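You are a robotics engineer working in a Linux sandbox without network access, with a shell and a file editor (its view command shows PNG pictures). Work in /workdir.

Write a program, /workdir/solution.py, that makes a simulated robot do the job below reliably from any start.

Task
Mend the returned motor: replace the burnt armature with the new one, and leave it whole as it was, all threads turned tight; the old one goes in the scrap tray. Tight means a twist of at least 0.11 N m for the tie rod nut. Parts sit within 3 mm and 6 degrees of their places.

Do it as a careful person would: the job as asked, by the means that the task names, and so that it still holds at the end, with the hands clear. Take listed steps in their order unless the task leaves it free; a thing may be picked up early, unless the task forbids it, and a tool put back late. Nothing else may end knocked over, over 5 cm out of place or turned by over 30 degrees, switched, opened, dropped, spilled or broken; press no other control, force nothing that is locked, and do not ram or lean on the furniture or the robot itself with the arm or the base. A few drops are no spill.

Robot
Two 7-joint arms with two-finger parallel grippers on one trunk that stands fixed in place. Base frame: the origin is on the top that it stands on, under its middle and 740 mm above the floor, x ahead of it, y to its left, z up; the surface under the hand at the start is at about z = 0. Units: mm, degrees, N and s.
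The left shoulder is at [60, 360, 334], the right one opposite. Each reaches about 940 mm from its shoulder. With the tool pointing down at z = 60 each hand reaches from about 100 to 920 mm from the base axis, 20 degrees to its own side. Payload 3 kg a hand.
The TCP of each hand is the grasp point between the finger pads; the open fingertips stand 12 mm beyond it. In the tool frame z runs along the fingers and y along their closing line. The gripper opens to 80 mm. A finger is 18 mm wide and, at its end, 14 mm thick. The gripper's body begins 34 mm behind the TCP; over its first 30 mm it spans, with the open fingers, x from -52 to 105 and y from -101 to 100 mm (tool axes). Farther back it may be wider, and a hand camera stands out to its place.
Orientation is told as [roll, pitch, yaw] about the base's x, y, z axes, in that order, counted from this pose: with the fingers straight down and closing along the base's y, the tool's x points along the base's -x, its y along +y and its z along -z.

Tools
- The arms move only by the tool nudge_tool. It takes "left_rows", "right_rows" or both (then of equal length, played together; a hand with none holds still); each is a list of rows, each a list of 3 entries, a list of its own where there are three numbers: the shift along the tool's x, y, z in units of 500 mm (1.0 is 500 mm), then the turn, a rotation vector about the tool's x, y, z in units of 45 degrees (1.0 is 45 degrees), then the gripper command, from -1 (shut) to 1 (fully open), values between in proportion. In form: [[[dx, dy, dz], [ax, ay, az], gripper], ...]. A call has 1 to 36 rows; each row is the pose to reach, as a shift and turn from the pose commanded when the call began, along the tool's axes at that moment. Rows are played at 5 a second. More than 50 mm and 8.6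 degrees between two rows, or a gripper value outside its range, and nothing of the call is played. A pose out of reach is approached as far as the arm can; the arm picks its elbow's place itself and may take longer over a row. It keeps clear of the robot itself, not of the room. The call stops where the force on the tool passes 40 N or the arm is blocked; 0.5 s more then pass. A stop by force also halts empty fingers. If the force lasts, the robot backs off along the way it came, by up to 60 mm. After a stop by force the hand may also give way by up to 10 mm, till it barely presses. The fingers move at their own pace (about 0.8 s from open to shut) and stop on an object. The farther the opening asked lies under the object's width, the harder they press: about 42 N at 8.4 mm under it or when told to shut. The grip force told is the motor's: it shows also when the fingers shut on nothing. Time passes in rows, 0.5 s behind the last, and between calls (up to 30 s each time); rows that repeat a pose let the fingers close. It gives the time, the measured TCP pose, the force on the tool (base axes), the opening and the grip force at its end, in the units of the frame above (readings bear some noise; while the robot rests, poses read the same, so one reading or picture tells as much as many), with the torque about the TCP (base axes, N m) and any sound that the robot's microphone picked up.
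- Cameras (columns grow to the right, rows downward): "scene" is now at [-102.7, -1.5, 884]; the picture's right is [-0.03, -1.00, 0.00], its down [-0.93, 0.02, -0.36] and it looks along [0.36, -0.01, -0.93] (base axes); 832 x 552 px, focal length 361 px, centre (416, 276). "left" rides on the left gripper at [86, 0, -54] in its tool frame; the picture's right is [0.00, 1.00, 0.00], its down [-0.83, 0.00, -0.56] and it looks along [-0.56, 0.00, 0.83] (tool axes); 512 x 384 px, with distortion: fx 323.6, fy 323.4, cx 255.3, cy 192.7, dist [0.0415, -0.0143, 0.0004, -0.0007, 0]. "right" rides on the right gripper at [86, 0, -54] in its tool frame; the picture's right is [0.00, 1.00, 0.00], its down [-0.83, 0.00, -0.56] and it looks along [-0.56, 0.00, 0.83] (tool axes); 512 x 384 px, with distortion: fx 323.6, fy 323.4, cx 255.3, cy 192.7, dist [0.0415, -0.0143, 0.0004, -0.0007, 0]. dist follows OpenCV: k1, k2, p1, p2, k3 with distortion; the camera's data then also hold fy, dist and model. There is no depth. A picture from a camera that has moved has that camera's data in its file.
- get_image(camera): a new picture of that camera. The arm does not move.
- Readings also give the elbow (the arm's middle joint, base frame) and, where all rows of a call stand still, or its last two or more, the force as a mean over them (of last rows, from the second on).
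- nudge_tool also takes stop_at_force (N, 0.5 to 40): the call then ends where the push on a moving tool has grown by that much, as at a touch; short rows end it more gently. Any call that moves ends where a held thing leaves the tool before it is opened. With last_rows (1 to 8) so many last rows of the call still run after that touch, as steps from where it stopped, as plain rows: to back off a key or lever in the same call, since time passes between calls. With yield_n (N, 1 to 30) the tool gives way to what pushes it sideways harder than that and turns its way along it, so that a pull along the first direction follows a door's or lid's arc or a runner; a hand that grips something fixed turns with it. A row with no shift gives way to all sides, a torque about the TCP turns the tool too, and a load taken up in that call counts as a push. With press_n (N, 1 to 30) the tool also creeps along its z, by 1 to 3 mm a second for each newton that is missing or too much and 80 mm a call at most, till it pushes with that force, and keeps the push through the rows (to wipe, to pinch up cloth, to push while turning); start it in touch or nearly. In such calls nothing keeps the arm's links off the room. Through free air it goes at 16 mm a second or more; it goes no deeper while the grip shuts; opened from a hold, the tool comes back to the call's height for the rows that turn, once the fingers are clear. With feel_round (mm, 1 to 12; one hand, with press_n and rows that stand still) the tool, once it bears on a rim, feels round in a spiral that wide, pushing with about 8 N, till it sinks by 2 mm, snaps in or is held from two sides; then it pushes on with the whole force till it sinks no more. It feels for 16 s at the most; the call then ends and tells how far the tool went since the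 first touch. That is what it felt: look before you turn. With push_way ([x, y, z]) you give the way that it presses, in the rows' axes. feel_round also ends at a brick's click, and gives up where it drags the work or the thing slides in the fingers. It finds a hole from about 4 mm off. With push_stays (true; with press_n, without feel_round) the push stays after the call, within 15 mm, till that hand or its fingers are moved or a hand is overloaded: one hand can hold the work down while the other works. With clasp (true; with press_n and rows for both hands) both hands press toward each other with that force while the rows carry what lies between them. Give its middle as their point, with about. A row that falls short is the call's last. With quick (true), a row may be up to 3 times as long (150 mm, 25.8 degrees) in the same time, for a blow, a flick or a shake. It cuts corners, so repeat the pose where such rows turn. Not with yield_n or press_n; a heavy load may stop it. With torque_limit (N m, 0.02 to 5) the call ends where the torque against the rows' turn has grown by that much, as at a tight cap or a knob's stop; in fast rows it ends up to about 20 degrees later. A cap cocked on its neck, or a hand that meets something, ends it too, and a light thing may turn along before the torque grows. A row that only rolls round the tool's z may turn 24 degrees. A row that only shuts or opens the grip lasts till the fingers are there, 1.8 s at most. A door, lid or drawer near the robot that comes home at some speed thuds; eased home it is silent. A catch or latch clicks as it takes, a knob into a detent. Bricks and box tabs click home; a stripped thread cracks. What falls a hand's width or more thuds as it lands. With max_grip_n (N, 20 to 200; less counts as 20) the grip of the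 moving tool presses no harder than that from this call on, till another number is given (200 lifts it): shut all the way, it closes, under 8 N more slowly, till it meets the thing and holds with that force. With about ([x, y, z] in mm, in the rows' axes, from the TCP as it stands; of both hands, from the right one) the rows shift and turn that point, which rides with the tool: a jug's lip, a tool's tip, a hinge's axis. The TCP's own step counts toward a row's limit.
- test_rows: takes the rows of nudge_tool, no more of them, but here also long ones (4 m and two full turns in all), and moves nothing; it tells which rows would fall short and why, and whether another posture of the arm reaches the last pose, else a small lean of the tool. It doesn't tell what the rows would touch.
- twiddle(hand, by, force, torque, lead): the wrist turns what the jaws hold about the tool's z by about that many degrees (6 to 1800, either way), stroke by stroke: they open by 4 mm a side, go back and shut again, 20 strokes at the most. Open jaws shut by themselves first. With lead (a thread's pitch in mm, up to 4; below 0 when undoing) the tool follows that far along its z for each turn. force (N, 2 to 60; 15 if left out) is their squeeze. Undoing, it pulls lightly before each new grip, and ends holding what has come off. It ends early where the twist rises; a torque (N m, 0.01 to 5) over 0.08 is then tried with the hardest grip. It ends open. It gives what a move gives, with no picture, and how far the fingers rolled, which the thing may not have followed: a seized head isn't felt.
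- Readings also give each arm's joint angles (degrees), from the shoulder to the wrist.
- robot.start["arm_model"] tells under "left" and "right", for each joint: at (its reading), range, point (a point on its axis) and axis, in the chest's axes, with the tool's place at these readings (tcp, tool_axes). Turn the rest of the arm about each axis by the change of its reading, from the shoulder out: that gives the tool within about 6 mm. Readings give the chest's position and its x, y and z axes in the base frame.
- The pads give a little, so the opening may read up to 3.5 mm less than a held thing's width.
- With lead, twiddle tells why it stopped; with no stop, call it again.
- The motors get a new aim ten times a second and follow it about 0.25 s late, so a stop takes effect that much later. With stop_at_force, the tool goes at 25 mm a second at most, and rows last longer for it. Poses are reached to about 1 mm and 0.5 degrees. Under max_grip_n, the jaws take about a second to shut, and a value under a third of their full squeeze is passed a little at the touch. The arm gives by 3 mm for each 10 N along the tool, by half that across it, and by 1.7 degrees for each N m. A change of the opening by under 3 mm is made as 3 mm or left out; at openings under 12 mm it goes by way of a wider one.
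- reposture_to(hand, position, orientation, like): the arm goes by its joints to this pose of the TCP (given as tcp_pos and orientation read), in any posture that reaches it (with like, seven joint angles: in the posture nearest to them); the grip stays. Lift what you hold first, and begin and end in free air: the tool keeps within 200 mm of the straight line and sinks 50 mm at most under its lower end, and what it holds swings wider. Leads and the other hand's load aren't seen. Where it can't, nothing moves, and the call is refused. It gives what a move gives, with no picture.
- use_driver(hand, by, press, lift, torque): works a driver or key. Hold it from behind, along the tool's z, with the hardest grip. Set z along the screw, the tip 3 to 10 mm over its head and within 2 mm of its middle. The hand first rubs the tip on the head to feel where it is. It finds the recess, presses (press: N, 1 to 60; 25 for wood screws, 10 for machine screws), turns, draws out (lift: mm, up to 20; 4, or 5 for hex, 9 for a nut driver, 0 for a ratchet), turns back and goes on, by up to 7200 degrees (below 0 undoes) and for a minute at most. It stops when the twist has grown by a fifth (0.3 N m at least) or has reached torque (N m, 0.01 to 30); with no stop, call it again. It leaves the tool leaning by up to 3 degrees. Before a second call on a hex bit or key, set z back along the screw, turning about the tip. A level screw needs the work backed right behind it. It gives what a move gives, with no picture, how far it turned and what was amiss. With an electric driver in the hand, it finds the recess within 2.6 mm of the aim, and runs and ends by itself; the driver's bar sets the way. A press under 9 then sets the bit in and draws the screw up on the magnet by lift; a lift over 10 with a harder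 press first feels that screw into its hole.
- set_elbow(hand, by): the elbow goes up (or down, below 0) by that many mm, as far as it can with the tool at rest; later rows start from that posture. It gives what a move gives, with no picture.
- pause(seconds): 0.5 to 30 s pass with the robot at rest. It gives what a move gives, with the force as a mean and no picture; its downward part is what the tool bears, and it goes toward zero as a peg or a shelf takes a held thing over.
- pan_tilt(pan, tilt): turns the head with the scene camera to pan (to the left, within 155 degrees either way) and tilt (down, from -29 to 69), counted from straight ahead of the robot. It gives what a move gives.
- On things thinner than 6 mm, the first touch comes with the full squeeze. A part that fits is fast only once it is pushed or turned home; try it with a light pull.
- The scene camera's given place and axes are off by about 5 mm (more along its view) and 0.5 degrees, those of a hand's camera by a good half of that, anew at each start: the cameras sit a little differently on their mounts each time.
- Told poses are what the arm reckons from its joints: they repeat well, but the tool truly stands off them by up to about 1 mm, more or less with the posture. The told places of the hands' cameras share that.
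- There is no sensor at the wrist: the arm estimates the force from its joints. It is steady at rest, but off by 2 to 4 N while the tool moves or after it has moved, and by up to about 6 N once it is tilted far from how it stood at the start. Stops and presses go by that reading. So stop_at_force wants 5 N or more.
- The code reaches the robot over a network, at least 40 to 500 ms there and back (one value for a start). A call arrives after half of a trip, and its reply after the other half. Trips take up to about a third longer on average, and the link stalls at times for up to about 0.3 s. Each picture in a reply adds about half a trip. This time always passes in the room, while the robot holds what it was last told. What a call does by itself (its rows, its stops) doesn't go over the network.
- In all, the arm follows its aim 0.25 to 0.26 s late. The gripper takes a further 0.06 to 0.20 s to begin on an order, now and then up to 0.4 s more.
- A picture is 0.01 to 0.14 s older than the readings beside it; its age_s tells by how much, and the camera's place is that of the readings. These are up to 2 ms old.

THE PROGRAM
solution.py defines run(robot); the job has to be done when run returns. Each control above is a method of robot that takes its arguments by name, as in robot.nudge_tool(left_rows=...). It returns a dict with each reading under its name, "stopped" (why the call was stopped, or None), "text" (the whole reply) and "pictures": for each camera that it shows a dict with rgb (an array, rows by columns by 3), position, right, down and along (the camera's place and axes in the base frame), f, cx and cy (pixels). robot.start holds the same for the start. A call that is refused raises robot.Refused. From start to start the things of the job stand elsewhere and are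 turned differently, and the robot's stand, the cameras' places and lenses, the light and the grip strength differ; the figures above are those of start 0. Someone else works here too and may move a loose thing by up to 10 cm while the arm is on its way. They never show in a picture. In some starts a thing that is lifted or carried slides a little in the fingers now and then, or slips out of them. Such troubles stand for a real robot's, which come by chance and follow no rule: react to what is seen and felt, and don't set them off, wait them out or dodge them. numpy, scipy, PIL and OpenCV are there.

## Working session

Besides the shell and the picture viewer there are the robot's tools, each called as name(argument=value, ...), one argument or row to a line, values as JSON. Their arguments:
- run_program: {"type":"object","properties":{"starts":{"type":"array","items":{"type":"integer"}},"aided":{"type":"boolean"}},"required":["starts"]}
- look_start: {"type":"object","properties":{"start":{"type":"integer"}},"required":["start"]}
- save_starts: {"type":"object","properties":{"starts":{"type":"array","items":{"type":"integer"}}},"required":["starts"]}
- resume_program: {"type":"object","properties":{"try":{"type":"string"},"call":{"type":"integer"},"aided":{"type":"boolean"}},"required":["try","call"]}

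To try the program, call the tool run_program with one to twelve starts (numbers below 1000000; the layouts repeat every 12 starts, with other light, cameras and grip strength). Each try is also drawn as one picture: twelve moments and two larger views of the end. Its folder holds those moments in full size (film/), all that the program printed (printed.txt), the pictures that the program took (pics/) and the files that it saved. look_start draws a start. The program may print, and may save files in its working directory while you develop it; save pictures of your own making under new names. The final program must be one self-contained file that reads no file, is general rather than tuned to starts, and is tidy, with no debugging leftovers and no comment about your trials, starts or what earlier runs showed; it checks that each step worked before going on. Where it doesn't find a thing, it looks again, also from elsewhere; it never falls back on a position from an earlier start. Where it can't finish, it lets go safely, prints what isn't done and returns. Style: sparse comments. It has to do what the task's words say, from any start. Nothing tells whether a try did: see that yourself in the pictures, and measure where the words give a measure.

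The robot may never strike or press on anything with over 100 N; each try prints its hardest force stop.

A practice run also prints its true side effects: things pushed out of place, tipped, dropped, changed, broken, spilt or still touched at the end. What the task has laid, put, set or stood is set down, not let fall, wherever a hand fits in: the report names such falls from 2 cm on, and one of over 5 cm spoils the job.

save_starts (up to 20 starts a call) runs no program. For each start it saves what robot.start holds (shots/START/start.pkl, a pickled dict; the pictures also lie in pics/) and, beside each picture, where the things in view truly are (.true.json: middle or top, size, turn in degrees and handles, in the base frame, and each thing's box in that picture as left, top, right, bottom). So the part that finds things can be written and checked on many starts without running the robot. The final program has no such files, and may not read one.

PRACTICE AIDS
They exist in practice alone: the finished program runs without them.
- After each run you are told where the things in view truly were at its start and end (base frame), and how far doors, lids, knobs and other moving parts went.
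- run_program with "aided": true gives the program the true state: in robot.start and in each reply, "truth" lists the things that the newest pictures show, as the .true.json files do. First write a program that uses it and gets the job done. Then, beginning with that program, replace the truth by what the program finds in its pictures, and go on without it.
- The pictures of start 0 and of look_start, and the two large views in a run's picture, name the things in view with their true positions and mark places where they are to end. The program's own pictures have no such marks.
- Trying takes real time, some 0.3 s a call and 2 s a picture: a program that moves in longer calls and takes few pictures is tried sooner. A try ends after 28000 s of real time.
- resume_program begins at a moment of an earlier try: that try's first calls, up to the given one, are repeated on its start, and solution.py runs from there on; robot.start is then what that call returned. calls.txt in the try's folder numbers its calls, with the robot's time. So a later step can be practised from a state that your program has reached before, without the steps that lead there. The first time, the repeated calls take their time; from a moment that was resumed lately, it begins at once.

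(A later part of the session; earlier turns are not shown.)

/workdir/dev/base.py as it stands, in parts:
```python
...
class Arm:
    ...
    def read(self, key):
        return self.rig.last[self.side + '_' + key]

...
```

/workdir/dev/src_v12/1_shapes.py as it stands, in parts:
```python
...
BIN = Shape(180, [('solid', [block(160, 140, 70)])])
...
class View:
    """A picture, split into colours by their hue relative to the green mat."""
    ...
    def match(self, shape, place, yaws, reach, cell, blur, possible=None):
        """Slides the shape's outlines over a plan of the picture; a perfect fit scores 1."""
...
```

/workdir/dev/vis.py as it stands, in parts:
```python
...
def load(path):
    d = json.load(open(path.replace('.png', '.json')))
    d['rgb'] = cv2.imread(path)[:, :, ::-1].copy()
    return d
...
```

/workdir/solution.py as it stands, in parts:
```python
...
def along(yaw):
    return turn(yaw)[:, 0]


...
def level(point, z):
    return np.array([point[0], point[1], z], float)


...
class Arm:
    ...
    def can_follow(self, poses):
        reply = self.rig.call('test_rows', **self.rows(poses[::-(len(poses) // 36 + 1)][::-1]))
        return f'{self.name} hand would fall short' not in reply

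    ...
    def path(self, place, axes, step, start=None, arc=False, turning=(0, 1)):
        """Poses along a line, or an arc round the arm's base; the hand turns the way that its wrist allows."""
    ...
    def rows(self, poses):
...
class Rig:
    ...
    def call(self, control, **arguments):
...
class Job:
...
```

run_program(
  starts=[216,217,218,219,220,221,222,223,224,225,226,227],
  aided=false,
)

```text
start 216: the program ran to its end; ended at 2020 s after 1446 calls; force stops 0; side effects: bin was pushed out of place; picture: runs/071_start216/film.png
truly, at the start (base frame, mm): motor housing middle [210.0, 0.0, 76.0], turned -90.0 degrees; new armature middle [131.0, -195.0, 15.0], turned -110.0 degrees; brush ring middle [210.0, 0.0, 82.0], turned -90.0 degrees; end shield middle [210.0, 0.0, 101.0], turned -90.0 degrees; tie rod nut middle [210.0, 31.0, 122.0], turned -90.0 degrees; tie rod nut middle [210.0, -31.0, 122.0], turned -90.0 degrees; scrap tray top [304.0, 300.0, 4.0], turned -63.0 degrees; returned motor leaflet middle [400.0, -90.0, 133.0], turned -89.0 degrees; scrap tray middle [304.0, 300.0, 15.0], turned -63.0 degrees; parts bin middle [545.0, 520.0, 35.0], turned -90.0 degrees
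truly, at the end (base frame, mm): motor housing middle [210.0, 0.0, 76.0], turned -91.0 degrees; new armature middle [479.0, 279.0, 15.0], turned -89.0 degrees; brush ring middle [179.0, -151.0, 6.0], turned 180.0 degrees; rear bearing middle [402.0, 341.0, 4.0], turned 29.0 degrees; end shield middle [354.0, 463.0, 14.0], turned 0.0 degrees; tie rod nut middle [208.0, 113.0, 7.0], turned -172.0 degrees; tie rod nut middle [269.0, 137.0, 7.0], turned -91.0 degrees; burnt armature middle [149.0, -342.0, 15.0], turned 173.0 degrees; scrap tray top [304.0, 300.0, 4.0], turned -63.0 degrees
Trouble in "scrap the old armature": the old armature slipped out of the right hand
Trouble in "scrap the old armature": the old armature is lost
Trouble in "scrap the old armature": the right hand has no room at the old armature
Trouble in "scrap the old armature": the right hand has no room at the old armature
Trouble in "scrap the old armature": the right hand has no room at the old armature
Trouble in "scrap the old armature": the right hand has no room at the old armature
Trouble in "scrap the old armature": the right hand has no room at the old armature
Trouble in "scrap the old armature": the right hand has no room at the old armature
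Trouble in "scrap the old armature": the right hand has no room at the old armature
Trouble in "scrap the old armature": the right hand has no room at the old armature
Not done: scrap the old armature, fit the armature, fit the ring, fit the spacer, fit the bearing, fit the shield, fit the first nut, fit the second nut, tighten the nuts, check the motor

start 217: the program ran to its end; ended at 778 s after 389 calls; force stops 0; side effects: none; picture: runs/071_start217/film.png
truly, at the start (base frame, mm): motor housing middle [210.0, -150.0, 76.0], turned -90.0 degrees; new armature middle [317.0, -256.0, 15.0], turned 134.0 degrees; brush ring middle [210.0, -150.0, 82.0], turned -90.0 degrees; end shield middle [210.0, -150.0, 101.0], turned -90.0 degrees; tie rod nut middle [210.0, -119.0, 122.0], turned -90.0 degrees; tie rod nut middle [210.0, -181.0, 122.0], turned -90.0 degrees; scrap tray top [251.0, 192.0, 4.0], turned -104.0 degrees; returned motor leaflet middle [504.0, -189.0, 133.0], turned -86.0 degrees; parts bin middle [545.0, -670.0, 35.0], turned -90.0 degrees
truly, at the end (base frame, mm): motor housing middle [210.0, -150.0, 76.0], turned -89.0 degrees; new armature middle [212.0, 19.0, 15.0], turned 151.0 degrees; brush ring middle [331.0, -67.0, 6.0], turned 1.0 degrees; brass spacer middle [245.0, -44.0, 4.0], turned -89.0 degrees; rear bearing middle [352.0, 6.0, 4.0], turned 1.0 degrees; end shield middle [341.0, -223.0, 14.0], turned 1.0 degrees; tie rod nut middle [305.0, -138.0, 7.0], turned 120.0 degrees; tie rod nut middle [293.0, 6.0, 7.0], turned 162.0 degrees; burnt armature middle [248.0, 192.0, 19.0], turned -14.0 degrees; scrap tray top [251.0, 192.0, 4.0], turned -104.0 degrees; scrap tray middle [251.0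, 192.0, 15.0], turned -104.0 degrees; returned motor leaflet middle [504.0, -189.0, 133.0], turned -86.0 degrees
Trouble in "fit the armature": the right hand closed to 0 mm on a thing of 30 mm
Trouble in "fit the armature": the right hand fell short of its aim
Trouble in "fit the armature": the right hand fell short of its aim
Trouble in "fit the armature": the right hand fell short of its aim
Trouble in "fit the armature": the right hand fell short of its aim
Trouble in "fit the armature": the right hand fell short of its aim
Trouble in "fit the armature": the right hand fell short of its aim
Trouble in "fit the armature": the right hand fell short of its aim
Trouble in "fit the armature": the right hand fell short of its aim
Trouble in "fit the armature": the right hand fell short of its aim
Trouble in letting go: the right hand fell short of its aim
Trouble in letting go: the right hand fell short of its aim
Trouble in letting go: the right hand fell short of its aim
Trouble in letting go: the right hand fell short of its aim
Trouble in letting go: the right hand fell short of its aim
Trouble in letting go: the right hand fell short of its aim
Not done: fit the armature, fit the ring, fit the spacer, fit the bearing, fit the shield, fit the first nut, fit the second nut, tighten the nuts, check the motor

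start 218: the program ran to its end; ended at 1610 s after 773 calls; force stops 0; side effects: none; picture: runs/071_start218/film.png
truly, at the start (base frame, mm): motor housing middle [210.0, -150.0, 76.0], turned -90.0 degrees; new armature middle [332.0, -263.0, 15.0], turned 130.0 degrees; brush ring middle [210.0, -150.0, 82.0], turned -90.0 degrees; end shield middle [210.0, -150.0, 101.0], turned -90.0 degrees; tie rod nut middle [210.0, -119.0, 122.0], turned -90.0 degrees; tie rod nut middle [210.0, -181.0, 122.0], turned -90.0 degrees; scrap tray top [204.0, 197.0, 4.0], turned -124.0 degrees; returned motor leaflet middle [501.0, -91.0, 133.0], turned -91.0 degrees
truly, at the end (base frame, mm): motor housing middle [209.0, -150.0, 76.0], turned -90.0 degrees; new armature middle [210.0, -151.0, 64.0], turned -140.0 degrees; brush ring middle [209.0, -151.0, 82.0], turned -90.0 degrees; end shield middle [209.0, -151.0, 101.0], turned -91.0 degrees; tie rod nut middle [209.0, -119.0, 122.0], turned -94.0 degrees; tie rod nut middle [209.0, -181.0, 122.0], turned -48.0 degrees; burnt armature middle [199.0, 200.0, 19.0], turned 148.0 degrees; scrap tray top [204.0, 197.0, 4.0], turned -124.0 degrees
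Trouble in "fit the ring": the ring slipped out of the left hand
The motor is mended and the burnt armature is in the scrap tray.

start 219: the program ran to its end; ended at 1620 s after 770 calls; force stops 0; side effects: none; picture: runs/071_start219/film.png
truly, at the start (base frame, mm): motor housing middle [210.0, -150.0, 76.0], turned -90.0 degrees; new armature middle [324.0, -341.0, 15.0], turned -110.0 degrees; brush ring middle [210.0, -150.0, 82.0], turned -90.0 degrees; end shield middle [210.0, -150.0, 101.0], turned -90.0 degrees; tie rod nut middle [210.0, -119.0, 122.0], turned -90.0 degrees; tie rod nut middle [210.0, -181.0, 122.0], turned -90.0 degrees; scrap tray top [216.0, 120.0, 4.0], turned -80.0 degrees; returned motor leaflet middle [493.0, -195.0, 133.0], turned -88.0 degrees; parts bin middle [545.0, -670.0, 35.0], turned -90.0 degrees
truly, at the end (base frame, mm): motor housing middle [210.0, -150.0, 76.0], turned -90.0 degrees; new armature middle [210.0, -150.0, 64.0], turned 141.0 degrees; brush ring middle [210.0, -151.0, 82.0], turned -90.0 degrees; end shield middle [210.0, -151.0, 101.0], turned -90.0 degrees; tie rod nut middle [210.0, -119.0, 122.0], turned -150.0 degrees; tie rod nut middle [210.0, -181.0, 122.0], turned -80.0 degrees; burnt armature middle [206.0, 118.0, 19.0], turned -170.0 degrees; scrap tray top [216.0, 120.0, 4.0], turned -80.0 degrees
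Trouble in "fit the bearing": the bearing slipped out of the left hand
The motor is mended and the burnt armature is in the scrap tray.

start 220: the program ran to its end; ended at 1755 s after 748 calls; force stops 0; side effects: none; picture: runs/071_start220/film.png
truly, at the start (base frame, mm): motor housing middle [210.0, -150.0, 76.0], turned -90.0 degrees; new armature middle [95.0, -142.0, 15.0], turned -74.0 degrees; brush ring middle [210.0, -150.0, 82.0], turned -90.0 degrees; end shield middle [210.0, -150.0, 101.0], turned -90.0 degrees; tie rod nut middle [210.0, -119.0, 122.0], turned -90.0 degrees; tie rod nut middle [210.0, -181.0, 122.0], turned -90.0 degrees; scrap tray top [246.0, 179.0, 4.0], turned -76.0 degrees; returned motor leaflet middle [461.0, -218.0, 133.0], turned -74.0 degrees; parts bin middle [545.0, -670.0, 35.0], turned -90.0 degrees
truly, at the end (base frame, mm): motor housing middle [210.0, -150.0, 76.0], turned -90.0 degrees; new armature middle [209.0, -150.0, 64.0], turned -166.0 degrees; brush ring middle [210.0, -151.0, 82.0], turned -90.0 degrees; end shield middle [210.0, -151.0, 101.0], turned -90.0 degrees; tie rod nut middle [209.0, -119.0, 122.0], turned -90.0 degrees; tie rod nut middle [210.0, -181.0, 122.0], turned -78.0 degrees; burnt armature middle [246.0, 181.0, 19.0], turned -76.0 degrees; scrap tray top [246.0, 179.0, 4.0], turned -76.0 degrees
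The motor is mended and the burnt armature is in the scrap tray.

start 221: the program ran to its end; ended at 1743 s after 773 calls; force stops 0; side effects: none; picture: runs/071_start221/film.png
truly, at the start (base frame, mm): motor housing middle [210.0, -150.0, 76.0], turned -90.0 degrees; new armature middle [340.0, -311.0, 15.0], turned 48.0 degrees; brush ring middle [210.0, -150.0, 82.0], turned -90.0 degrees; end shield middle [210.0, -150.0, 101.0], turned -90.0 degrees; tie rod nut middle [210.0, -119.0, 122.0], turned -90.0 degrees; tie rod nut middle [210.0, -181.0, 122.0], turned -90.0 degrees; scrap tray top [158.0, 88.0, 4.0], turned -89.0 degrees; returned motor leaflet middle [510.0, -77.0, 133.0], turned -93.0 degrees; parts bin middle [545.0, -670.0, 35.0], turned -90.0 degrees
truly, at the end (base frame, mm): motor housing middle [210.0, -150.0, 76.0], turned -91.0 degrees; new armature middle [209.0, -149.0, 64.0], turned 166.0 degrees; brush ring middle [210.0, -149.0, 82.0], turned -91.0 degrees; end shield middle [210.0, -149.0, 101.0], turned -91.0 degrees; tie rod nut middle [211.0, -119.0, 122.0], turned -99.0 degrees; tie rod nut middle [209.0, -181.0, 122.0], turned -57.0 degrees; burnt armature middle [161.0, 91.0, 19.0], turned -7.0 degrees; scrap tray top [158.0, 88.0, 4.0], turned -89.0 degrees
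Trouble in "lay the new armature ready": the armature seems to have moved
Trouble in "fit the shield": the shield slipped out of the left hand
The motor is mended and the burnt armature is in the scrap tray.

start 222: the program ran to its end; ended at 1802 s after 885 calls; force stops 0; side effects: none; picture: runs/071_start222/film.png
truly, at the start (base frame, mm): motor housing middle [210.0, -150.0, 76.0], turned -90.0 degrees; new armature middle [275.0, -271.0, 15.0], turned 137.0 degrees; brush ring middle [210.0, -150.0, 82.0], turned -90.0 degrees; end shield middle [210.0, -150.0, 101.0], turned -90.0 degrees; tie rod nut middle [210.0, -119.0, 122.0], turned -90.0 degrees; tie rod nut middle [210.0, -181.0, 122.0], turned -90.0 degrees; scrap tray top [181.0, 173.0, 4.0], turned -105.0 degrees; returned motor leaflet middle [491.0, -31.0, 133.0], turned -86.0 degrees; parts bin middle [545.0, -670.0, 35.0], turned -90.0 degrees
truly, at the end (base frame, mm): motor housing middle [210.0, -150.0, 76.0], turned -90.0 degrees; new armature middle [210.0, -150.0, 64.0], turned 18.0 degrees; brush ring middle [210.0, -149.0, 82.0], turned -91.0 degrees; end shield middle [210.0, -150.0, 101.0], turned 90.0 degrees; tie rod nut middle [210.0, -119.0, 122.0], turned -86.0 degrees; tie rod nut middle [210.0, -181.0, 122.0], turned -72.0 degrees; burnt armature middle [176.0, 158.0, 19.0], turned -16.0 degrees; scrap tray top [181.0, 173.0, 4.0], turned -105.0 degrees
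Trouble in "take off the ring": the ring sticks on the shaft
Trouble in "fit the armature": the armature slipped out of the right hand
Trouble in "fit the shield": the shield slipped out of the left hand
Trouble in "fit the shield": the hand met something beside the shield
The motor is mended and the burnt armature is in the scrap tray.

start 223: the program ran to its end; ended at 1760 s after 787 calls; force stops 0; side effects: none; picture: runs/071_start223/film.png
truly, at the start (base frame, mm): motor housing middle [210.0, 50.0, 76.0], turned -90.0 degrees; new armature middle [236.0, -38.0, 15.0], turned -162.0 degrees; brush ring middle [210.0, 50.0, 82.0], turned -90.0 degrees; end shield middle [210.0, 50.0, 101.0], turned -90.0 degrees; tie rod nut middle [210.0, 81.0, 122.0], turned -90.0 degrees; tie rod nut middle [210.0, 19.0, 122.0], turned -90.0 degrees; scrap tray top [321.0, 361.0, 4.0], turned -87.0 degrees; returned motor leaflet middle [457.0, -4.0, 133.0], turned -78.0 degrees; parts bin middle [545.0, 570.0, 35.0], turned -90.0 degrees; scrap tray middle [321.0, 361.0, 15.0], turned -87.0 degrees
truly, at the end (base frame, mm): motor housing middle [210.0, 50.0, 76.0], turned -91.0 degrees; new armature middle [210.0, 50.0, 64.0], turned 161.0 degrees; brush ring middle [210.0, 51.0, 82.0], turned -91.0 degrees; end shield middle [210.0, 50.0, 101.0], turned -91.0 degrees; tie rod nut middle [211.0, 81.0, 122.0], turned -97.0 degrees; tie rod nut middle [209.0, 19.0, 122.0], turned -91.0 degrees; burnt armature middle [328.0, 366.0, 19.0], turned -37.0 degrees; scrap tray top [321.0, 361.0, 4.0], turned -87.0 degrees
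Trouble in "fit the spacer": the spacer seems to have moved
Trouble in "fit the shield": the left hand was stopped: stopped in row 24 (left hand): the arm was blocked; the commanded pose is now the measured one
The motor is mended and the burnt armature is in the scrap tray.

start 224: the program ran to its end; ended at 1699 s after 795 calls; force stops 0; side effects: none; picture: runs/071_start224/film.png
truly, at the start (base frame, mm): motor housing middle [210.0, -150.0, 76.0], turned -90.0 degrees; new armature middle [276.0, -41.0, 15.0], turned -62.0 degrees; brush ring middle [210.0, -150.0, 82.0], turned -90.0 degrees; end shield middle [210.0, -150.0, 101.0], turned -90.0 degrees; tie rod nut middle [210.0, -119.0, 122.0], turned -90.0 degrees; tie rod nut middle [210.0, -181.0, 122.0], turned -90.0 degrees; scrap tray top [254.0, 181.0, 4.0], turned -68.0 degrees; returned motor leaflet middle [471.0, -270.0, 133.0], turned -78.0 degrees; parts bin middle [545.0, -670.0, 35.0], turned -90.0 degrees
truly, at the end (base frame, mm): motor housing middle [210.0, -150.0, 76.0], turned -89.0 degrees; new armature middle [210.0, -150.0, 64.0], turned 75.0 degrees; brush ring middle [210.0, -150.0, 82.0], turned -89.0 degrees; end shield middle [210.0, -150.0, 101.0], turned -90.0 degrees; tie rod nut middle [209.0, -119.0, 122.0], turned 34.0 degrees; tie rod nut middle [211.0, -181.0, 122.0], turned -43.0 degrees; burnt armature middle [255.0, 180.0, 19.0], turned 21.0 degrees; scrap tray top [254.0, 181.0, 4.0], turned -68.0 degrees
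Trouble in "take off the ring": something lies in the way of the ring
Trouble in "fit the armature": the armature seems to have moved
The motor is mended and the burnt armature is in the scrap tray.

start 225: the program ran to its end; ended at 1986 s after 982 calls; force stops 0; side effects: none; picture: runs/071_start225/film.png
truly, at the start (base frame, mm): motor housing middle [210.0, -150.0, 76.0], turned -90.0 degrees; new armature middle [244.0, -267.0, 15.0], turned -96.0 degrees; brush ring middle [210.0, -150.0, 82.0], turned -90.0 degrees; end shield middle [210.0, -150.0, 101.0], turned -90.0 degrees; tie rod nut middle [210.0, -119.0, 122.0], turned -90.0 degrees; tie rod nut middle [210.0, -181.0, 122.0], turned -90.0 degrees; scrap tray top [177.0, 139.0, 4.0], turned -106.0 degrees; returned motor leaflet middle [472.0, -79.0, 133.0], turned -81.0 degrees; parts bin middle [545.0, -670.0, 35.0], turned -90.0 degrees
truly, at the end (base frame, mm): motor housing middle [210.0, -150.0, 76.0], turned -90.0 degrees; new armature middle [209.0, -151.0, 64.0], turned 168.0 degrees; brush ring middle [209.0, -151.0, 82.0], turned -90.0 degrees; end shield middle [209.0, -151.0, 101.0], turned -89.0 degrees; tie rod nut middle [209.0, -119.0, 122.0], turned -62.0 degrees; tie rod nut middle [210.0, -181.0, 122.0], turned -57.0 degrees; burnt armature middle [118.0, 143.0, 19.0], turned -1.0 degrees; scrap tray top [118.0, 144.0, 4.0], turned -91.0 degrees
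Trouble in "lay the new armature ready": the armature slipped out of the left hand
Trouble in "lay the new armature ready": the armature is lost
Trouble in "fit the armature": the armature slipped out of the right hand
Trouble in "fit the armature": the armature is not on the motor
The motor is mended and the burnt armature is in the scrap tray.

start 226: the program ran to its end; ended at 1647 s after 756 calls; force stops 0; side effects: none; picture: runs/071_start226/film.png
truly, at the start (base frame, mm): motor housing middle [210.0, -150.0, 76.0], turned -90.0 degrees; new armature middle [99.0, -171.0, 15.0], turned 165.0 degrees; brush ring middle [210.0, -150.0, 82.0], turned -90.0 degrees; end shield middle [210.0, -150.0, 101.0], turned -90.0 degrees; tie rod nut middle [210.0, -119.0, 122.0], turned -90.0 degrees; tie rod nut middle [210.0, -181.0, 122.0], turned -90.0 degrees; scrap tray top [203.0, 109.0, 4.0], turned -98.0 degrees; returned motor leaflet middle [447.0, -253.0, 133.0], turned -96.0 degrees; parts bin middle [545.0, -670.0, 35.0], turned -90.0 degrees
truly, at the end (base frame, mm): motor housing middle [210.0, -150.0, 76.0], turned -90.0 degrees; new armature middle [211.0, -150.0, 64.0], turned 101.0 degrees; brush ring middle [210.0, -150.0, 82.0], turned -90.0 degrees; end shield middle [211.0, -151.0, 101.0], turned -90.0 degrees; tie rod nut middle [210.0, -119.0, 122.0], turned -143.0 degrees; tie rod nut middle [211.0, -181.0, 122.0], turned -103.0 degrees; burnt armature middle [204.0, 108.0, 19.0], turned -99.0 degrees; scrap tray top [203.0, 109.0, 4.0], turned -98.0 degrees
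Trouble in "lay the new armature ready": the armature slipped out of the left hand
The motor is mended and the burnt armature is in the scrap tray.

start 227: the program ran to its end; ended at 1437 s after 690 calls; force stops 1, the hardest at 40 N; side effects: none; picture: runs/071_start227/film.png
truly, at the start (base frame, mm): motor housing middle [210.0, -50.0, 76.0], turned -90.0 degrees; new armature middle [299.0, -141.0, 15.0], turned 100.0 degrees; brush ring middle [210.0, -50.0, 82.0], turned -90.0 degrees; end shield middle [210.0, -50.0, 101.0], turned -90.0 degrees; tie rod nut middle [210.0, -19.0, 122.0], turned -90.0 degrees; tie rod nut middle [210.0, -81.0, 122.0], turned -90.0 degrees; scrap tray top [135.0, 157.0, 4.0], turned -77.0 degrees; returned motor leaflet middle [522.0, 32.0, 133.0], turned -89.0 degrees; parts bin middle [545.0, 470.0, 35.0], turned -90.0 degrees
truly, at the end (base frame, mm): motor housing middle [210.0, -50.0, 76.0], turned -91.0 degrees; new armature middle [211.0, -49.0, 64.0], turned 17.0 degrees; brush ring middle [210.0, -50.0, 82.0], turned -90.0 degrees; end shield middle [210.0, -50.0, 101.0], turned -91.0 degrees; tie rod nut middle [211.0, -19.0, 122.0], turned -101.0 degrees; tie rod nut middle [210.0, -81.0, 122.0], turned -97.0 degrees; burnt armature middle [136.0, 152.0, 19.0], turned -118.0 degrees; scrap tray top [135.0, 157.0, 4.0], turned -77.0 degrees
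Trouble in "take out the old armature": the right hand closed to 43 mm on a thing of 30 mm
The motor is mended and the burnt armature is in the scrap tray.
```

```bash
cd /workdir && cp solution.py dev/final_v12.py && ls runs/071_start217 runs/071_start217/pics | head -30; tail -75 runs/071_start217/calls.txt | cut -c1-200
```

```text
runs/071_start217:
calls.txt
film
film.png
pics
printed.txt
solution.py

runs/071_start217/pics:
000_left.json
000_left.png
000_right.json
000_right.png
000_scene.json
000_scene.png
013_scene.json
013_scene.png
019_left.json
019_left.png
022_left.json
022_left.png
027_left.json
027_left.png
030_left.json
030_left.png
035_left.json
035_left.png
042_left.json
042_left.png
059_left.json
315 717.9 s nudge_tool
316 718.0 s get_image
317 718.4 s test_rows
318 720.4 s nudge_tool
319 720.6 s get_image
320 721.1 s test_rows
321 727.0 s nudge_tool
322 727.1 s get_image
323 727.6 s test_rows
324 733.0 s nudge_tool
325 737.2 s reposture_to
326 738.3 s pan_tilt
327 738.5 s get_image
328 739.5 s nudge_tool
329 742.2 s reposture_to
330 742.6 s test_rows
331 750.2 s nudge_tool
332 750.4 s get_image
333 754.4 s nudge_tool
334 755.6 s nudge_tool
335 759.5 s nudge_tool
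336 760.4 s nudge_tool
337 761.2 s nudge_tool
338 762.0 s nudge_tool
339 762.9 s nudge_tool
340 763.7 s nudge_tool
341 764.5 s nudge_tool
342 765.4 s nudge_tool
343 766.2 s nudge_tool
344 767.0 s nudge_tool
345 767.4 s test_rows
346 767.5 s test_rows
347 767.7 s test_rows
348 767.8 s test_rows
349 767.9 s test_rows
350 768.1 s test_rows
351 768.2 s test_rows
352 768.3 s test_rows
353 768.5 s test_rows
354 768.6 s test_rows
355 769.4 s nudge_tool
356 769.8 s test_rows
357 769.9 s test_rows
358 770.1 s test_rows
359 770.2 s test_rows
360 770.3 s test_rows
361 770.5 s test_rows
362 770.6 s test_rows
363 770.7 s test_rows
364 770.9 s test_rows
365 771.0 s test_rows
366 771.8 s nudge_tool
367 772.7 s nudge_tool
368 773.0 s test_rows
369 773.1 s test_rows
370 773.3 s test_rows
371 773.4 s test_rows
372 773.5 s test_rows
373 773.7 s test_rows
374 773.8 s test_rows
375 774.0 s test_rows
376 774.1 s test_rows
377 774.2 s test_rows
378 775.1 s nudge_tool
379 775.4 s test_rows
380 775.6 s test_rows
381 775.7 s test_rows
382 775.8 s test_rows
383 776.0 s test_rows
384 776.1 s test_rows
385 776.2 s test_rows
386 776.4 s test_rows
387 776.5 s test_rows
388 776.6 s test_rows
389 777.5 s nudge_tool
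```

View /workdir/runs/071_start217/film.png

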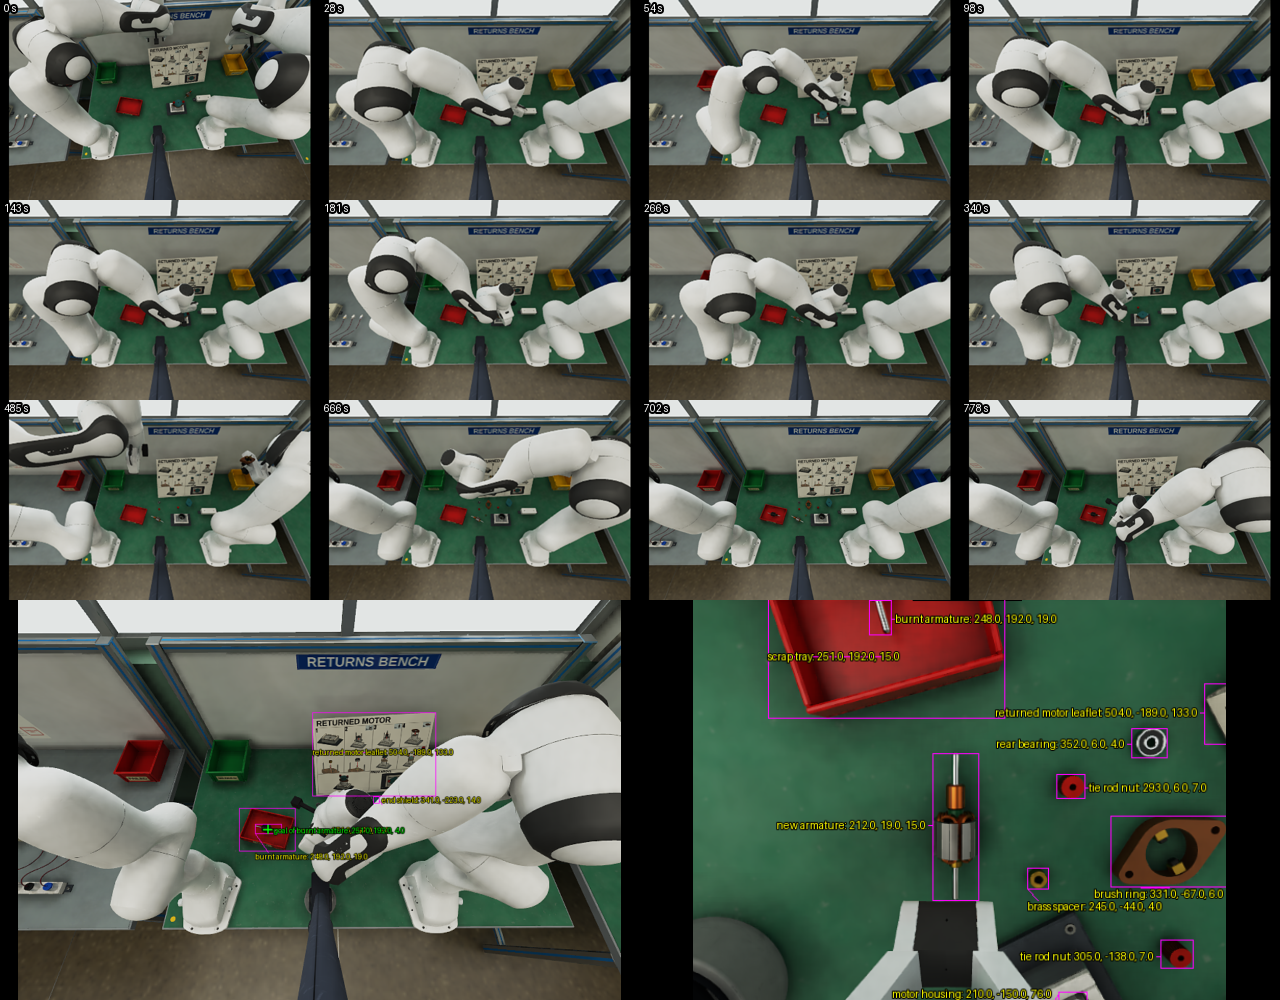

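View /workdir/runs/071_start216/film.png

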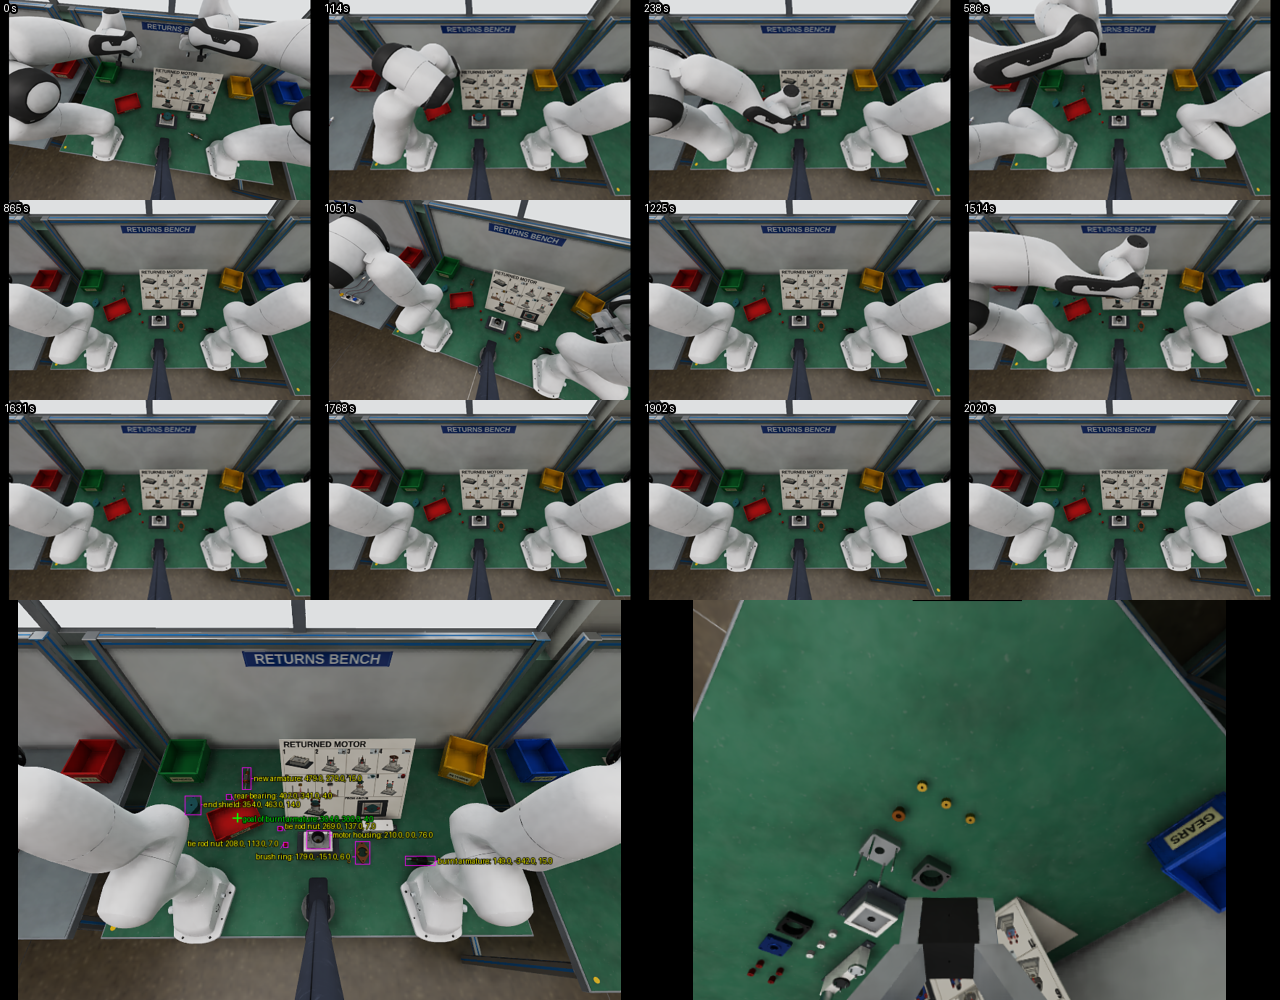

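```bash
cd /workdir && cat > /tmp/x217.py <<'EOF'

def run(robot):
    job = Job(robot)
    arm = job.right
    print(robot.start['text'][:1500])
    for name, poses in [('up', arm.path(level(arm.aim, 170), arm.aim_axes, 8)),
                        ('back', arm.path(arm.aim - 120 * arm.aim_axes[:, 2], arm.aim_axes, 8))]:
        r = job.rig.call('test_rows', **arm.rows(poses))
        print(name, {k: v for k, v in r.items() if 'short' in k or 'posture' in k or 'lean' in k})
        print(r['text'][:900])
    for yaw in range(0, 360, 45):
        for d in (25, 60):
            place = arm.aim + d * along(yaw)
            way = np.vstack([np.linspace(arm.aim, place, 5), np.linspace(place, level(place, 300), 10)])
            print(yaw, d, arm.can_follow([(p, arm.aim_axes) for p in way]), end='; ')
EOF
cat src/*.py /tmp/x217.py > solution.py; sed -n 1,3p runs/071_start217/calls.txt; cat runs/071_start217/pics/332_right.json | head -30 | tr -d '\n ' | cut -c1-500
```

```text
1 1.3 s nudge_tool
2 1.5 s test_rows
3 2.9 s nudge_toolcat: runs/071_start217/pics/332_right.json: No such file or directory
```

resume_program(
  try="071_start217",
  call=338,
  aided=true,
)

```text
start 217: the program ran to its end; ended at 764 s after 18 calls; force stops 0; side effects: none; picture: runs/072_start217/film.png
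truly, at the start (base frame, mm): motor housing middle [210.0, -150.0, 76.0], turned -90.0 degrees; new armature middle [317.0, -256.0, 15.0], turned 134.0 degrees; brush ring middle [210.0, -150.0, 82.0], turned -90.0 degrees; end shield middle [210.0, -150.0, 101.0], turned -90.0 degrees; tie rod nut middle [210.0, -119.0, 122.0], turned -90.0 degrees; tie rod nut middle [210.0, -181.0, 122.0], turned -90.0 degrees; scrap tray top [251.0, 192.0, 4.0], turned -104.0 degrees; returned motor leaflet middle [504.0, -189.0, 133.0], turned -86.0 degrees; parts bin middle [545.0, -670.0, 35.0], turned -90.0 degrees
truly, at the end (base frame, mm): motor housing middle [210.0, -150.0, 76.0], turned -89.0 degrees; new armature middle [212.0, 19.0, 15.0], turned 151.0 degrees; brush ring middle [331.0, -67.0, 6.0], turned 1.0 degrees; brass spacer middle [245.0, -44.0, 4.0], turned -89.0 degrees; rear bearing middle [352.0, 6.0, 4.0], turned 1.0 degrees; end shield middle [341.0, -223.0, 14.0], turned 1.0 degrees; tie rod nut middle [305.0, -138.0, 7.0], turned 120.0 degrees; tie rod nut middle [293.0, 6.0, 7.0], turned 162.0 degrees; burnt armature middle [248.0, 192.0, 19.0], turned -14.0 degrees; scrap tray top [251.0, 192.0, 4.0], turned -104.0 degrees; scrap tray middle [251.0, 192.0, 15.0], turned -104.0 degrees; returned motor leaflet middle [504.0, -189.0, 133.0], turned -86.0 degrees
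time_s: 762.0
left_tcp_pos: [10.2, 920.1, 399.8]
left_orientation: [-0.1, 0.2, 50.0]
left_wrist_force: [0.7, 1.5, -4.1]
left_torque: [-0.35, -0.13, -0.03]
left_finger_gap: 59.6
left_finger_force: 0.0
left_joint angles: [-83.4, 0.4, -11.7, 107.9, 0.0, 71.9, -45.1]
left_elbow: [52.8, 443.9, 648.8]
right_tcp_pos: [211.7, 16.4, 146.9]
right_orientation: [-0.3, 24.7, -119.2]
right_wrist_force: [-0.3, 1.0, -0.4]
right_torque: [-0.09, 0.11, -0.28]
right_finger_gap: 0.0
right_finger_force: 34.5
right_joint angles: [-46.2, 0.6, 127.8, 164.6, 49.4, -11.6, -209.9]
right_elbow: [74.1, -281.0, 651.0]
right hand out of reach, approached as far as the arm can: row 1 (row 1: joint 7 at its end (1 is at the shoulder); short by 8.0 mm and 0.0 degrees)
right joints allow a turn about the tool's z of: [330.0, 0.0]
chest position: [-0.1, -0.1, 333.9]
chest axes: [[1.0, 0.0, 0.0], [0.0, 1.0, 0.0], [0.0, 0.0, 1.0]]
head pan, tilt: [-0.1, 62.0]
up {'right hand would fall short': 'row 1, 2, 3 (row 1: joint 7 at its end (1 is at the shoulder); short by 8.0 mm and 0.0 degrees; another posture of the arm reaches the last pose)'}
right hand would fall short: row 1, 2, 3 (row 1: joint 7 at its end (1 is at the shoulder); short by 8.0 mm and 0.0 degrees; another posture of the arm reaches the last pose)
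back {'right hand would fall short': 'row 1, 2, 3, 4, 5, 6, 7, 8, 9, 10, 11, 12, 13, 14, 15, 16 (row 1: joint 7 at its end (1 is at the shoulder); short by 7.0 mm and 0.0 degrees; another posture of the arm reaches the last pose)'}
right hand would fall short: row 1, 2, 3, 4, 5, 6, 7, 8, 9, 10, 11, 12, 13, 14, 15, 16 (row 1: joint 7 at its end (1 is at the shoulder); short by 7.0 mm and 0.0 degrees; another posture of the arm reaches the last pose)
0 25 False; 0 60 True; 45 25 True; 45 60 True; 90 25 True; 90 60 True; 135 25 False; 135 60 True; 180 25 False; 180 60 False; 225 25 False; 225 60 False; 270 25 False; 270 60 False; 315 25 False; 315 60 False;
```

```bash
cd /workdir && ls runs/071_start216/film; ls runs/071_start216/pics | grep scene.png | tr '\n' ' '; cat runs/071_start216/printed.txt | head -5; cat dev/sheet.py
```

```text
00_0s.png
01_114s.png
02_238s.png
03_586s.png
04_865s.png
05_1051s.png
06_1225s.png
07_1514s.png
08_1631s.png
09_1768s.png
10_1902s.png
11_2020s.png
000_scene.png 012_scene.png 1062_scene.png 1074_scene.png 1225_scene.png 1237_scene.png 1388_scene.png 1400_scene.png 1490_scene.png 1502_scene.png 358_scene.png 370_scene.png 379_scene.png 402_scene.png 411_scene.png 431_scene.png 440_scene.png 456_scene.png 458_scene.png 467_scene.png 472_scene.png 485_scene.png 494_scene.png 610_scene.png 622_scene.png 713_scene.png 725_scene.png 836_scene.png 848_scene.png 959_scene.png 971_scene.png Trouble in "scrap the old armature": the old armature slipped out of the right hand
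Trouble in "scrap the old armature": the old armature is lost
Trouble in "scrap the old armature": the right hand has no room at the old armature
Trouble in "scrap the old armature": the right hand has no room at the old armature
Trouble in "scrap the old armature": the right hand has no room at the old armature
import sys,glob
from PIL import Image, ImageDraw
# usage: sheet.py out cols scale rot180(0/1) files...
out,cols,sc,r=sys.argv[1],int(sys.argv[2]),float(sys.argv[3]),int(sys.argv[4])
fs=sys.argv[5:]
ims=[]
for f in fs:
    im=Image.open(f).convert('RGB')
    if r: im=im.rotate(180)
    im=im.resize((int(im.width*sc),int(im.height*sc)),Image.LANCZOS)
    ImageDraw.Draw(im).text((3,3),f.split('/')[-1],fill=(255,255,0))
    ims.append(im)
w=max(i.width for i in ims);h=max(i.height for i in ims)
W=Image.new('RGB',(w*cols,h*((len(ims)+cols-1)//cols)))
for i,im in enumerate(ims): W.paste(im,((i%cols)*w,(i//cols)*h))
W.save(out)
```

```bash
cd /workdir && python - <<'EOF'
import sys, json, glob
sys.path.insert(0,'dev')
import numpy as np, cv2
from PIL import Image, ImageDraw
exec(open('src/1_shapes.py').read())
out=[]
for n in ['012','358','370','379','402','411','431','440','456','458','467','472','485','494','610','1502']:
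    f='runs/071_start216/pics/%s_scene'%n
    d=json.load(open(f+'.json')); 
    d['rgb']=np.array(Image.open(f+'.png').convert('RGB'))
    if n=='012': print({k:v for k,v in d.items() if k!='rgb'})
    try:
        v=View(d)
    except KeyError as e:
        print(e); break
    l=v.match(BIN,np.array([545.,520,0]),[0.0],120,4,8); r=v.match(BIN,np.array([545.,-520,0]),[0.0],120,4,8)
    print(n,'%.2f'%l.score,l.place.round(),'%.2f'%r.score,r.place.round())
EOF
```

```text
{'position': [-94.0, -0.1, 891.2], 'right': [-0.0007, -1.0, 0.0], 'down': [-0.8827, 0.0006, -0.47], 'along': [0.47, -0.0003, -0.8827], 'f': 368.9, 'cx': 416.0, 'cy': 276.0, 'age_s': 0.04}
012 0.46 [531. 524.   0.] 0.47 [ 538. -504.    0.]
358 0.46 [531. 524.   0.] 0.27 [ 523. -609.    0.]
370 0.46 [532. 524.   0.] 0.28 [ 524. -609.    0.]
379 0.46 [531. 524.   0.] 0.28 [ 523. -609.    0.]
402 0.46 [532. 524.   0.] 0.27 [ 524. -609.    0.]
411 0.46 [532. 524.   0.] 0.28 [ 525. -608.    0.]
431 0.45 [531. 524.   0.] 0.27 [ 524. -608.    0.]
440 0.46 [531. 524.   0.] 0.27 [ 523. -609.    0.]
456 0.46 [531. 524.   0.] 0.28 [ 524. -608.    0.]
458 0.46 [535. 525.   0.] 0.27 [ 525. -610.    0.]
467 0.43 [529. 522.   0.] 0.18 [ 528. -569.    0.]
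472 0.45 [532. 524.   0.] 0.28 [ 524. -608.    0.]
485 0.45 [532. 524.   0.] 0.28 [ 524. -608.    0.]
494 0.45 [532. 524.   0.] 0.28 [ 524. -608.    0.]
610 0.45 [532. 524.   0.] 0.27 [ 524. -608.    0.]
1502 0.45 [532. 524.   0.] 0.28 [ 525. -608.    0.]
```

```bash
cd /workdir && python dev/sheet.py /tmp/s.png 2 0.75 0 runs/071_start216/film/0[1-4]*.png; ls runs/071_start216/pics | grep png | sort -n | awk -F_ '$1<360' | tr '\n' ' '
```

```text
000_left.png 000_right.png 000_scene.png 012_scene.png 018_left.png 022_left.png 026_left.png 030_left.png 037_left.png 059_left.png 066_left.png 353_right.png 358_scene.png 
```

View /tmp/s.png

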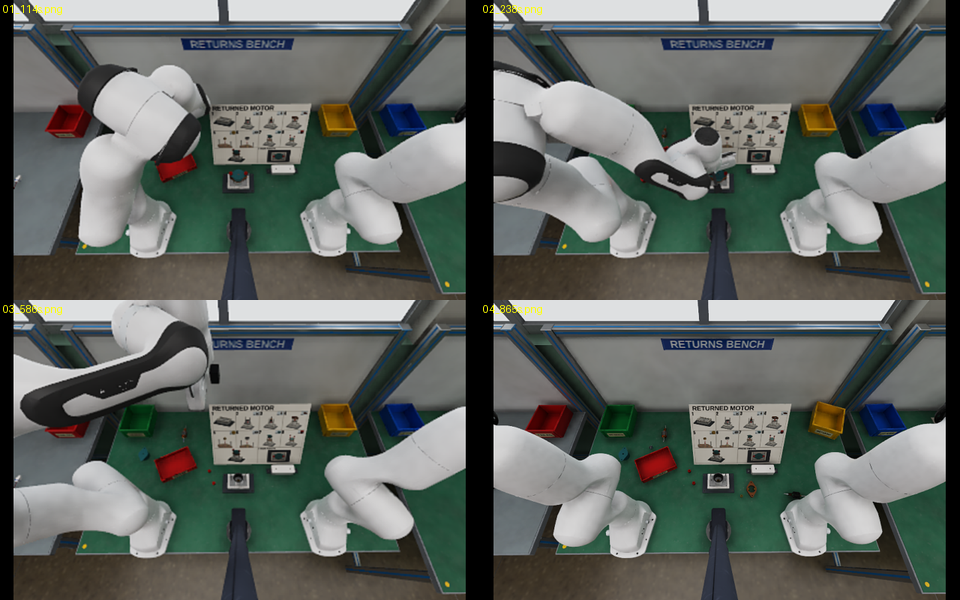

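```bash
cd /workdir && cat runs/071_start216/pics/353_right.json; echo; sed -n '335,352p' runs/071_start216/calls.txt | tr '\n' ';'; python dev/sheet.py /tmp/s.png 2 0.8 0 runs/071_start216/pics/353_right.png runs/071_start216/pics/358_scene.png
```

```text
{"position": [430.9, -333.7, 400.7], "right": [-0.9851, 0.1722, -0.0001], "down": [0.17, 0.9725, 0.1594], "along": [0.0276, 0.157, -0.9872], "f": 323.6, "cx": 255.3, "cy": 192.7, "fy": 323.4, "dist": [0.0415, -0.0143, 0.0004, -0.0007, 0], "model": "radial", "age_s": 0.023}
335 895.7 s get_image;336 896.9 s test_rows;337 897.5 s test_rows;338 899.0 s nudge_tool;339 899.6 s test_rows;340 901.4 s nudge_tool;341 901.9 s get_image;342 902.9 s test_rows;343 905.0 s nudge_tool;344 905.5 s test_rows;345 906.1 s test_rows;346 906.8 s test_rows;347 910.8 s nudge_tool;348 912.3 s reposture_to;349 912.9 s test_rows;350 917.9 s nudge_tool;351 922.4 s reposture_to;352 924.0 s pan_tilt;
```

View /tmp/s.png

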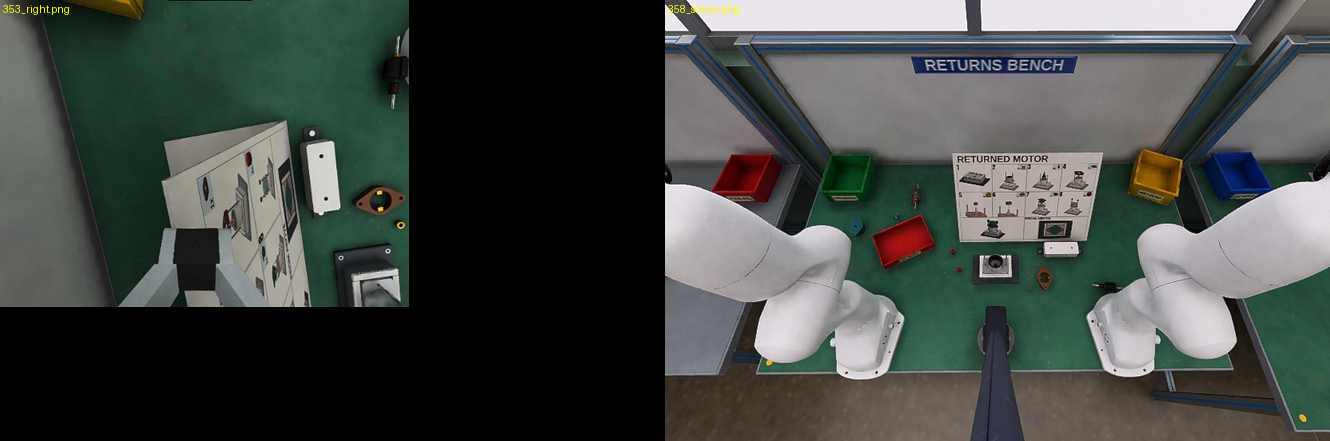

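```bash
cd /workdir; python - <<'EOF'
import json, glob, re
fs=sorted(glob.glob('runs/071_start223/pics/*.json'), key=lambda f:int(f.split('/')[-1].split('_')[0]))
for f in fs[-26:]:
    d=json.load(open(f)); print(f.split('/')[-1], d['position'], d['along'])
EOF
grep -n get_image runs/071_start223/calls.txt | tail -24 | cut -d: -f2 | tr '\n' ';'; ls runs/071_start223/film
```

```text
541_left.json [260.2, -68.7, 114.1] [0.552, 0.115, -0.8259]
560_left.json [128.2, 78.5, 232.4] [0.5313, -0.1874, -0.8262]
563_left.json [290.1, 21.5, 232.5] [-0.5299, 0.1892, -0.8267]
566_left.json [421.1, -211.8, 132.4] [-0.537, 0.1719, -0.8259]
569_left.json [257.2, -159.3, 132.7] [0.5322, -0.1727, -0.8288]
575_left.json [254.5, -186.1, 113.3] [0.5603, -0.0011, -0.8283]
601_left.json [128.1, 78.4, 232.5] [0.5299, -0.1863, -0.8274]
604_left.json [290.1, 21.1, 232.2] [-0.5293, 0.1868, -0.8276]
610_left.json [520.0, 428.6, 139.2] [-0.3915, -0.3982, -0.8296]
620_left.json [128.3, 78.4, 233.4] [0.5275, -0.1829, -0.8297]
623_left.json [289.9, 20.7, 232.5] [-0.53, 0.1919, -0.826]
626_left.json [519.9, 427.6, 137.9] [-0.3934, -0.4, -0.8278]
629_left.json [399.3, 304.2, 138.1] [0.3935, 0.4025, -0.8266]
635_left.json [417.6, 440.4, 122.1] [0.2738, -0.4863, -0.8298]
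656_left.json [125.8, 105.5, 232.5] [0.5394, -0.1618, -0.8264]
659_left.json [291.3, 54.8, 232.5] [-0.5377, 0.1652, -0.8269]
662_left.json [387.9, -49.6, 168.7] [-0.5505, 0.1316, -0.8244]
665_left.json [219.8, -10.3, 170.1] [0.546, -0.1286, -0.8278]
671_left.json [217.3, -30.1, 115.0] [0.562, -0.001, -0.8272]
730_left.json [129.0, 49.2, 233.0] [0.5242, -0.2029, -0.8271]
733_left.json [290.1, -13.3, 232.7] [-0.524, 0.2058, -0.8265]
736_left.json [298.4, -101.7, 184.8] [-0.5147, 0.23, -0.8259]
739_left.json [141.5, -30.4, 184.7] [0.5078, -0.2345, -0.8289]
745_left.json [263.3, -141.6, 114.3] [-0.2818, 0.4882, -0.826]
844_left.json [127.3, 78.5, 239.4] [0.5333, -0.1872, -0.825]
847_left.json [289.8, 21.2, 239.7] [-0.5302, 0.1896, -0.8264]
508 1158.8 s get_image;511 1162.1 s get_image;514 1168.6 s get_image;520 1172.7 s get_image;545 1223.3 s get_image;548 1229.1 s get_image;554 1241.3 s get_image;563 1264.2 s get_image;566 1270.0 s get_image;569 1276.4 s get_image;572 1282.3 s get_image;578 1288.7 s get_image;598 1335.7 s get_image;601 1341.4 s get_image;604 1344.0 s get_image;607 1350.7 s get_image;613 1354.7 s get_image;670 1470.7 s get_image;673 1476.4 s get_image;676 1478.3 s get_image;679 1484.2 s get_image;685 1493.6 s get_image;781 1745.6 s get_image;784 1751.5 s get_image;00_0s.png
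01_46s.png
02_105s.png
03_167s.png
04_274s.png
05_441s.png
06_619s.png
07_808s.png
08_955s.png
09_1186s.png
10_1466s.png
11_1760s.png
```

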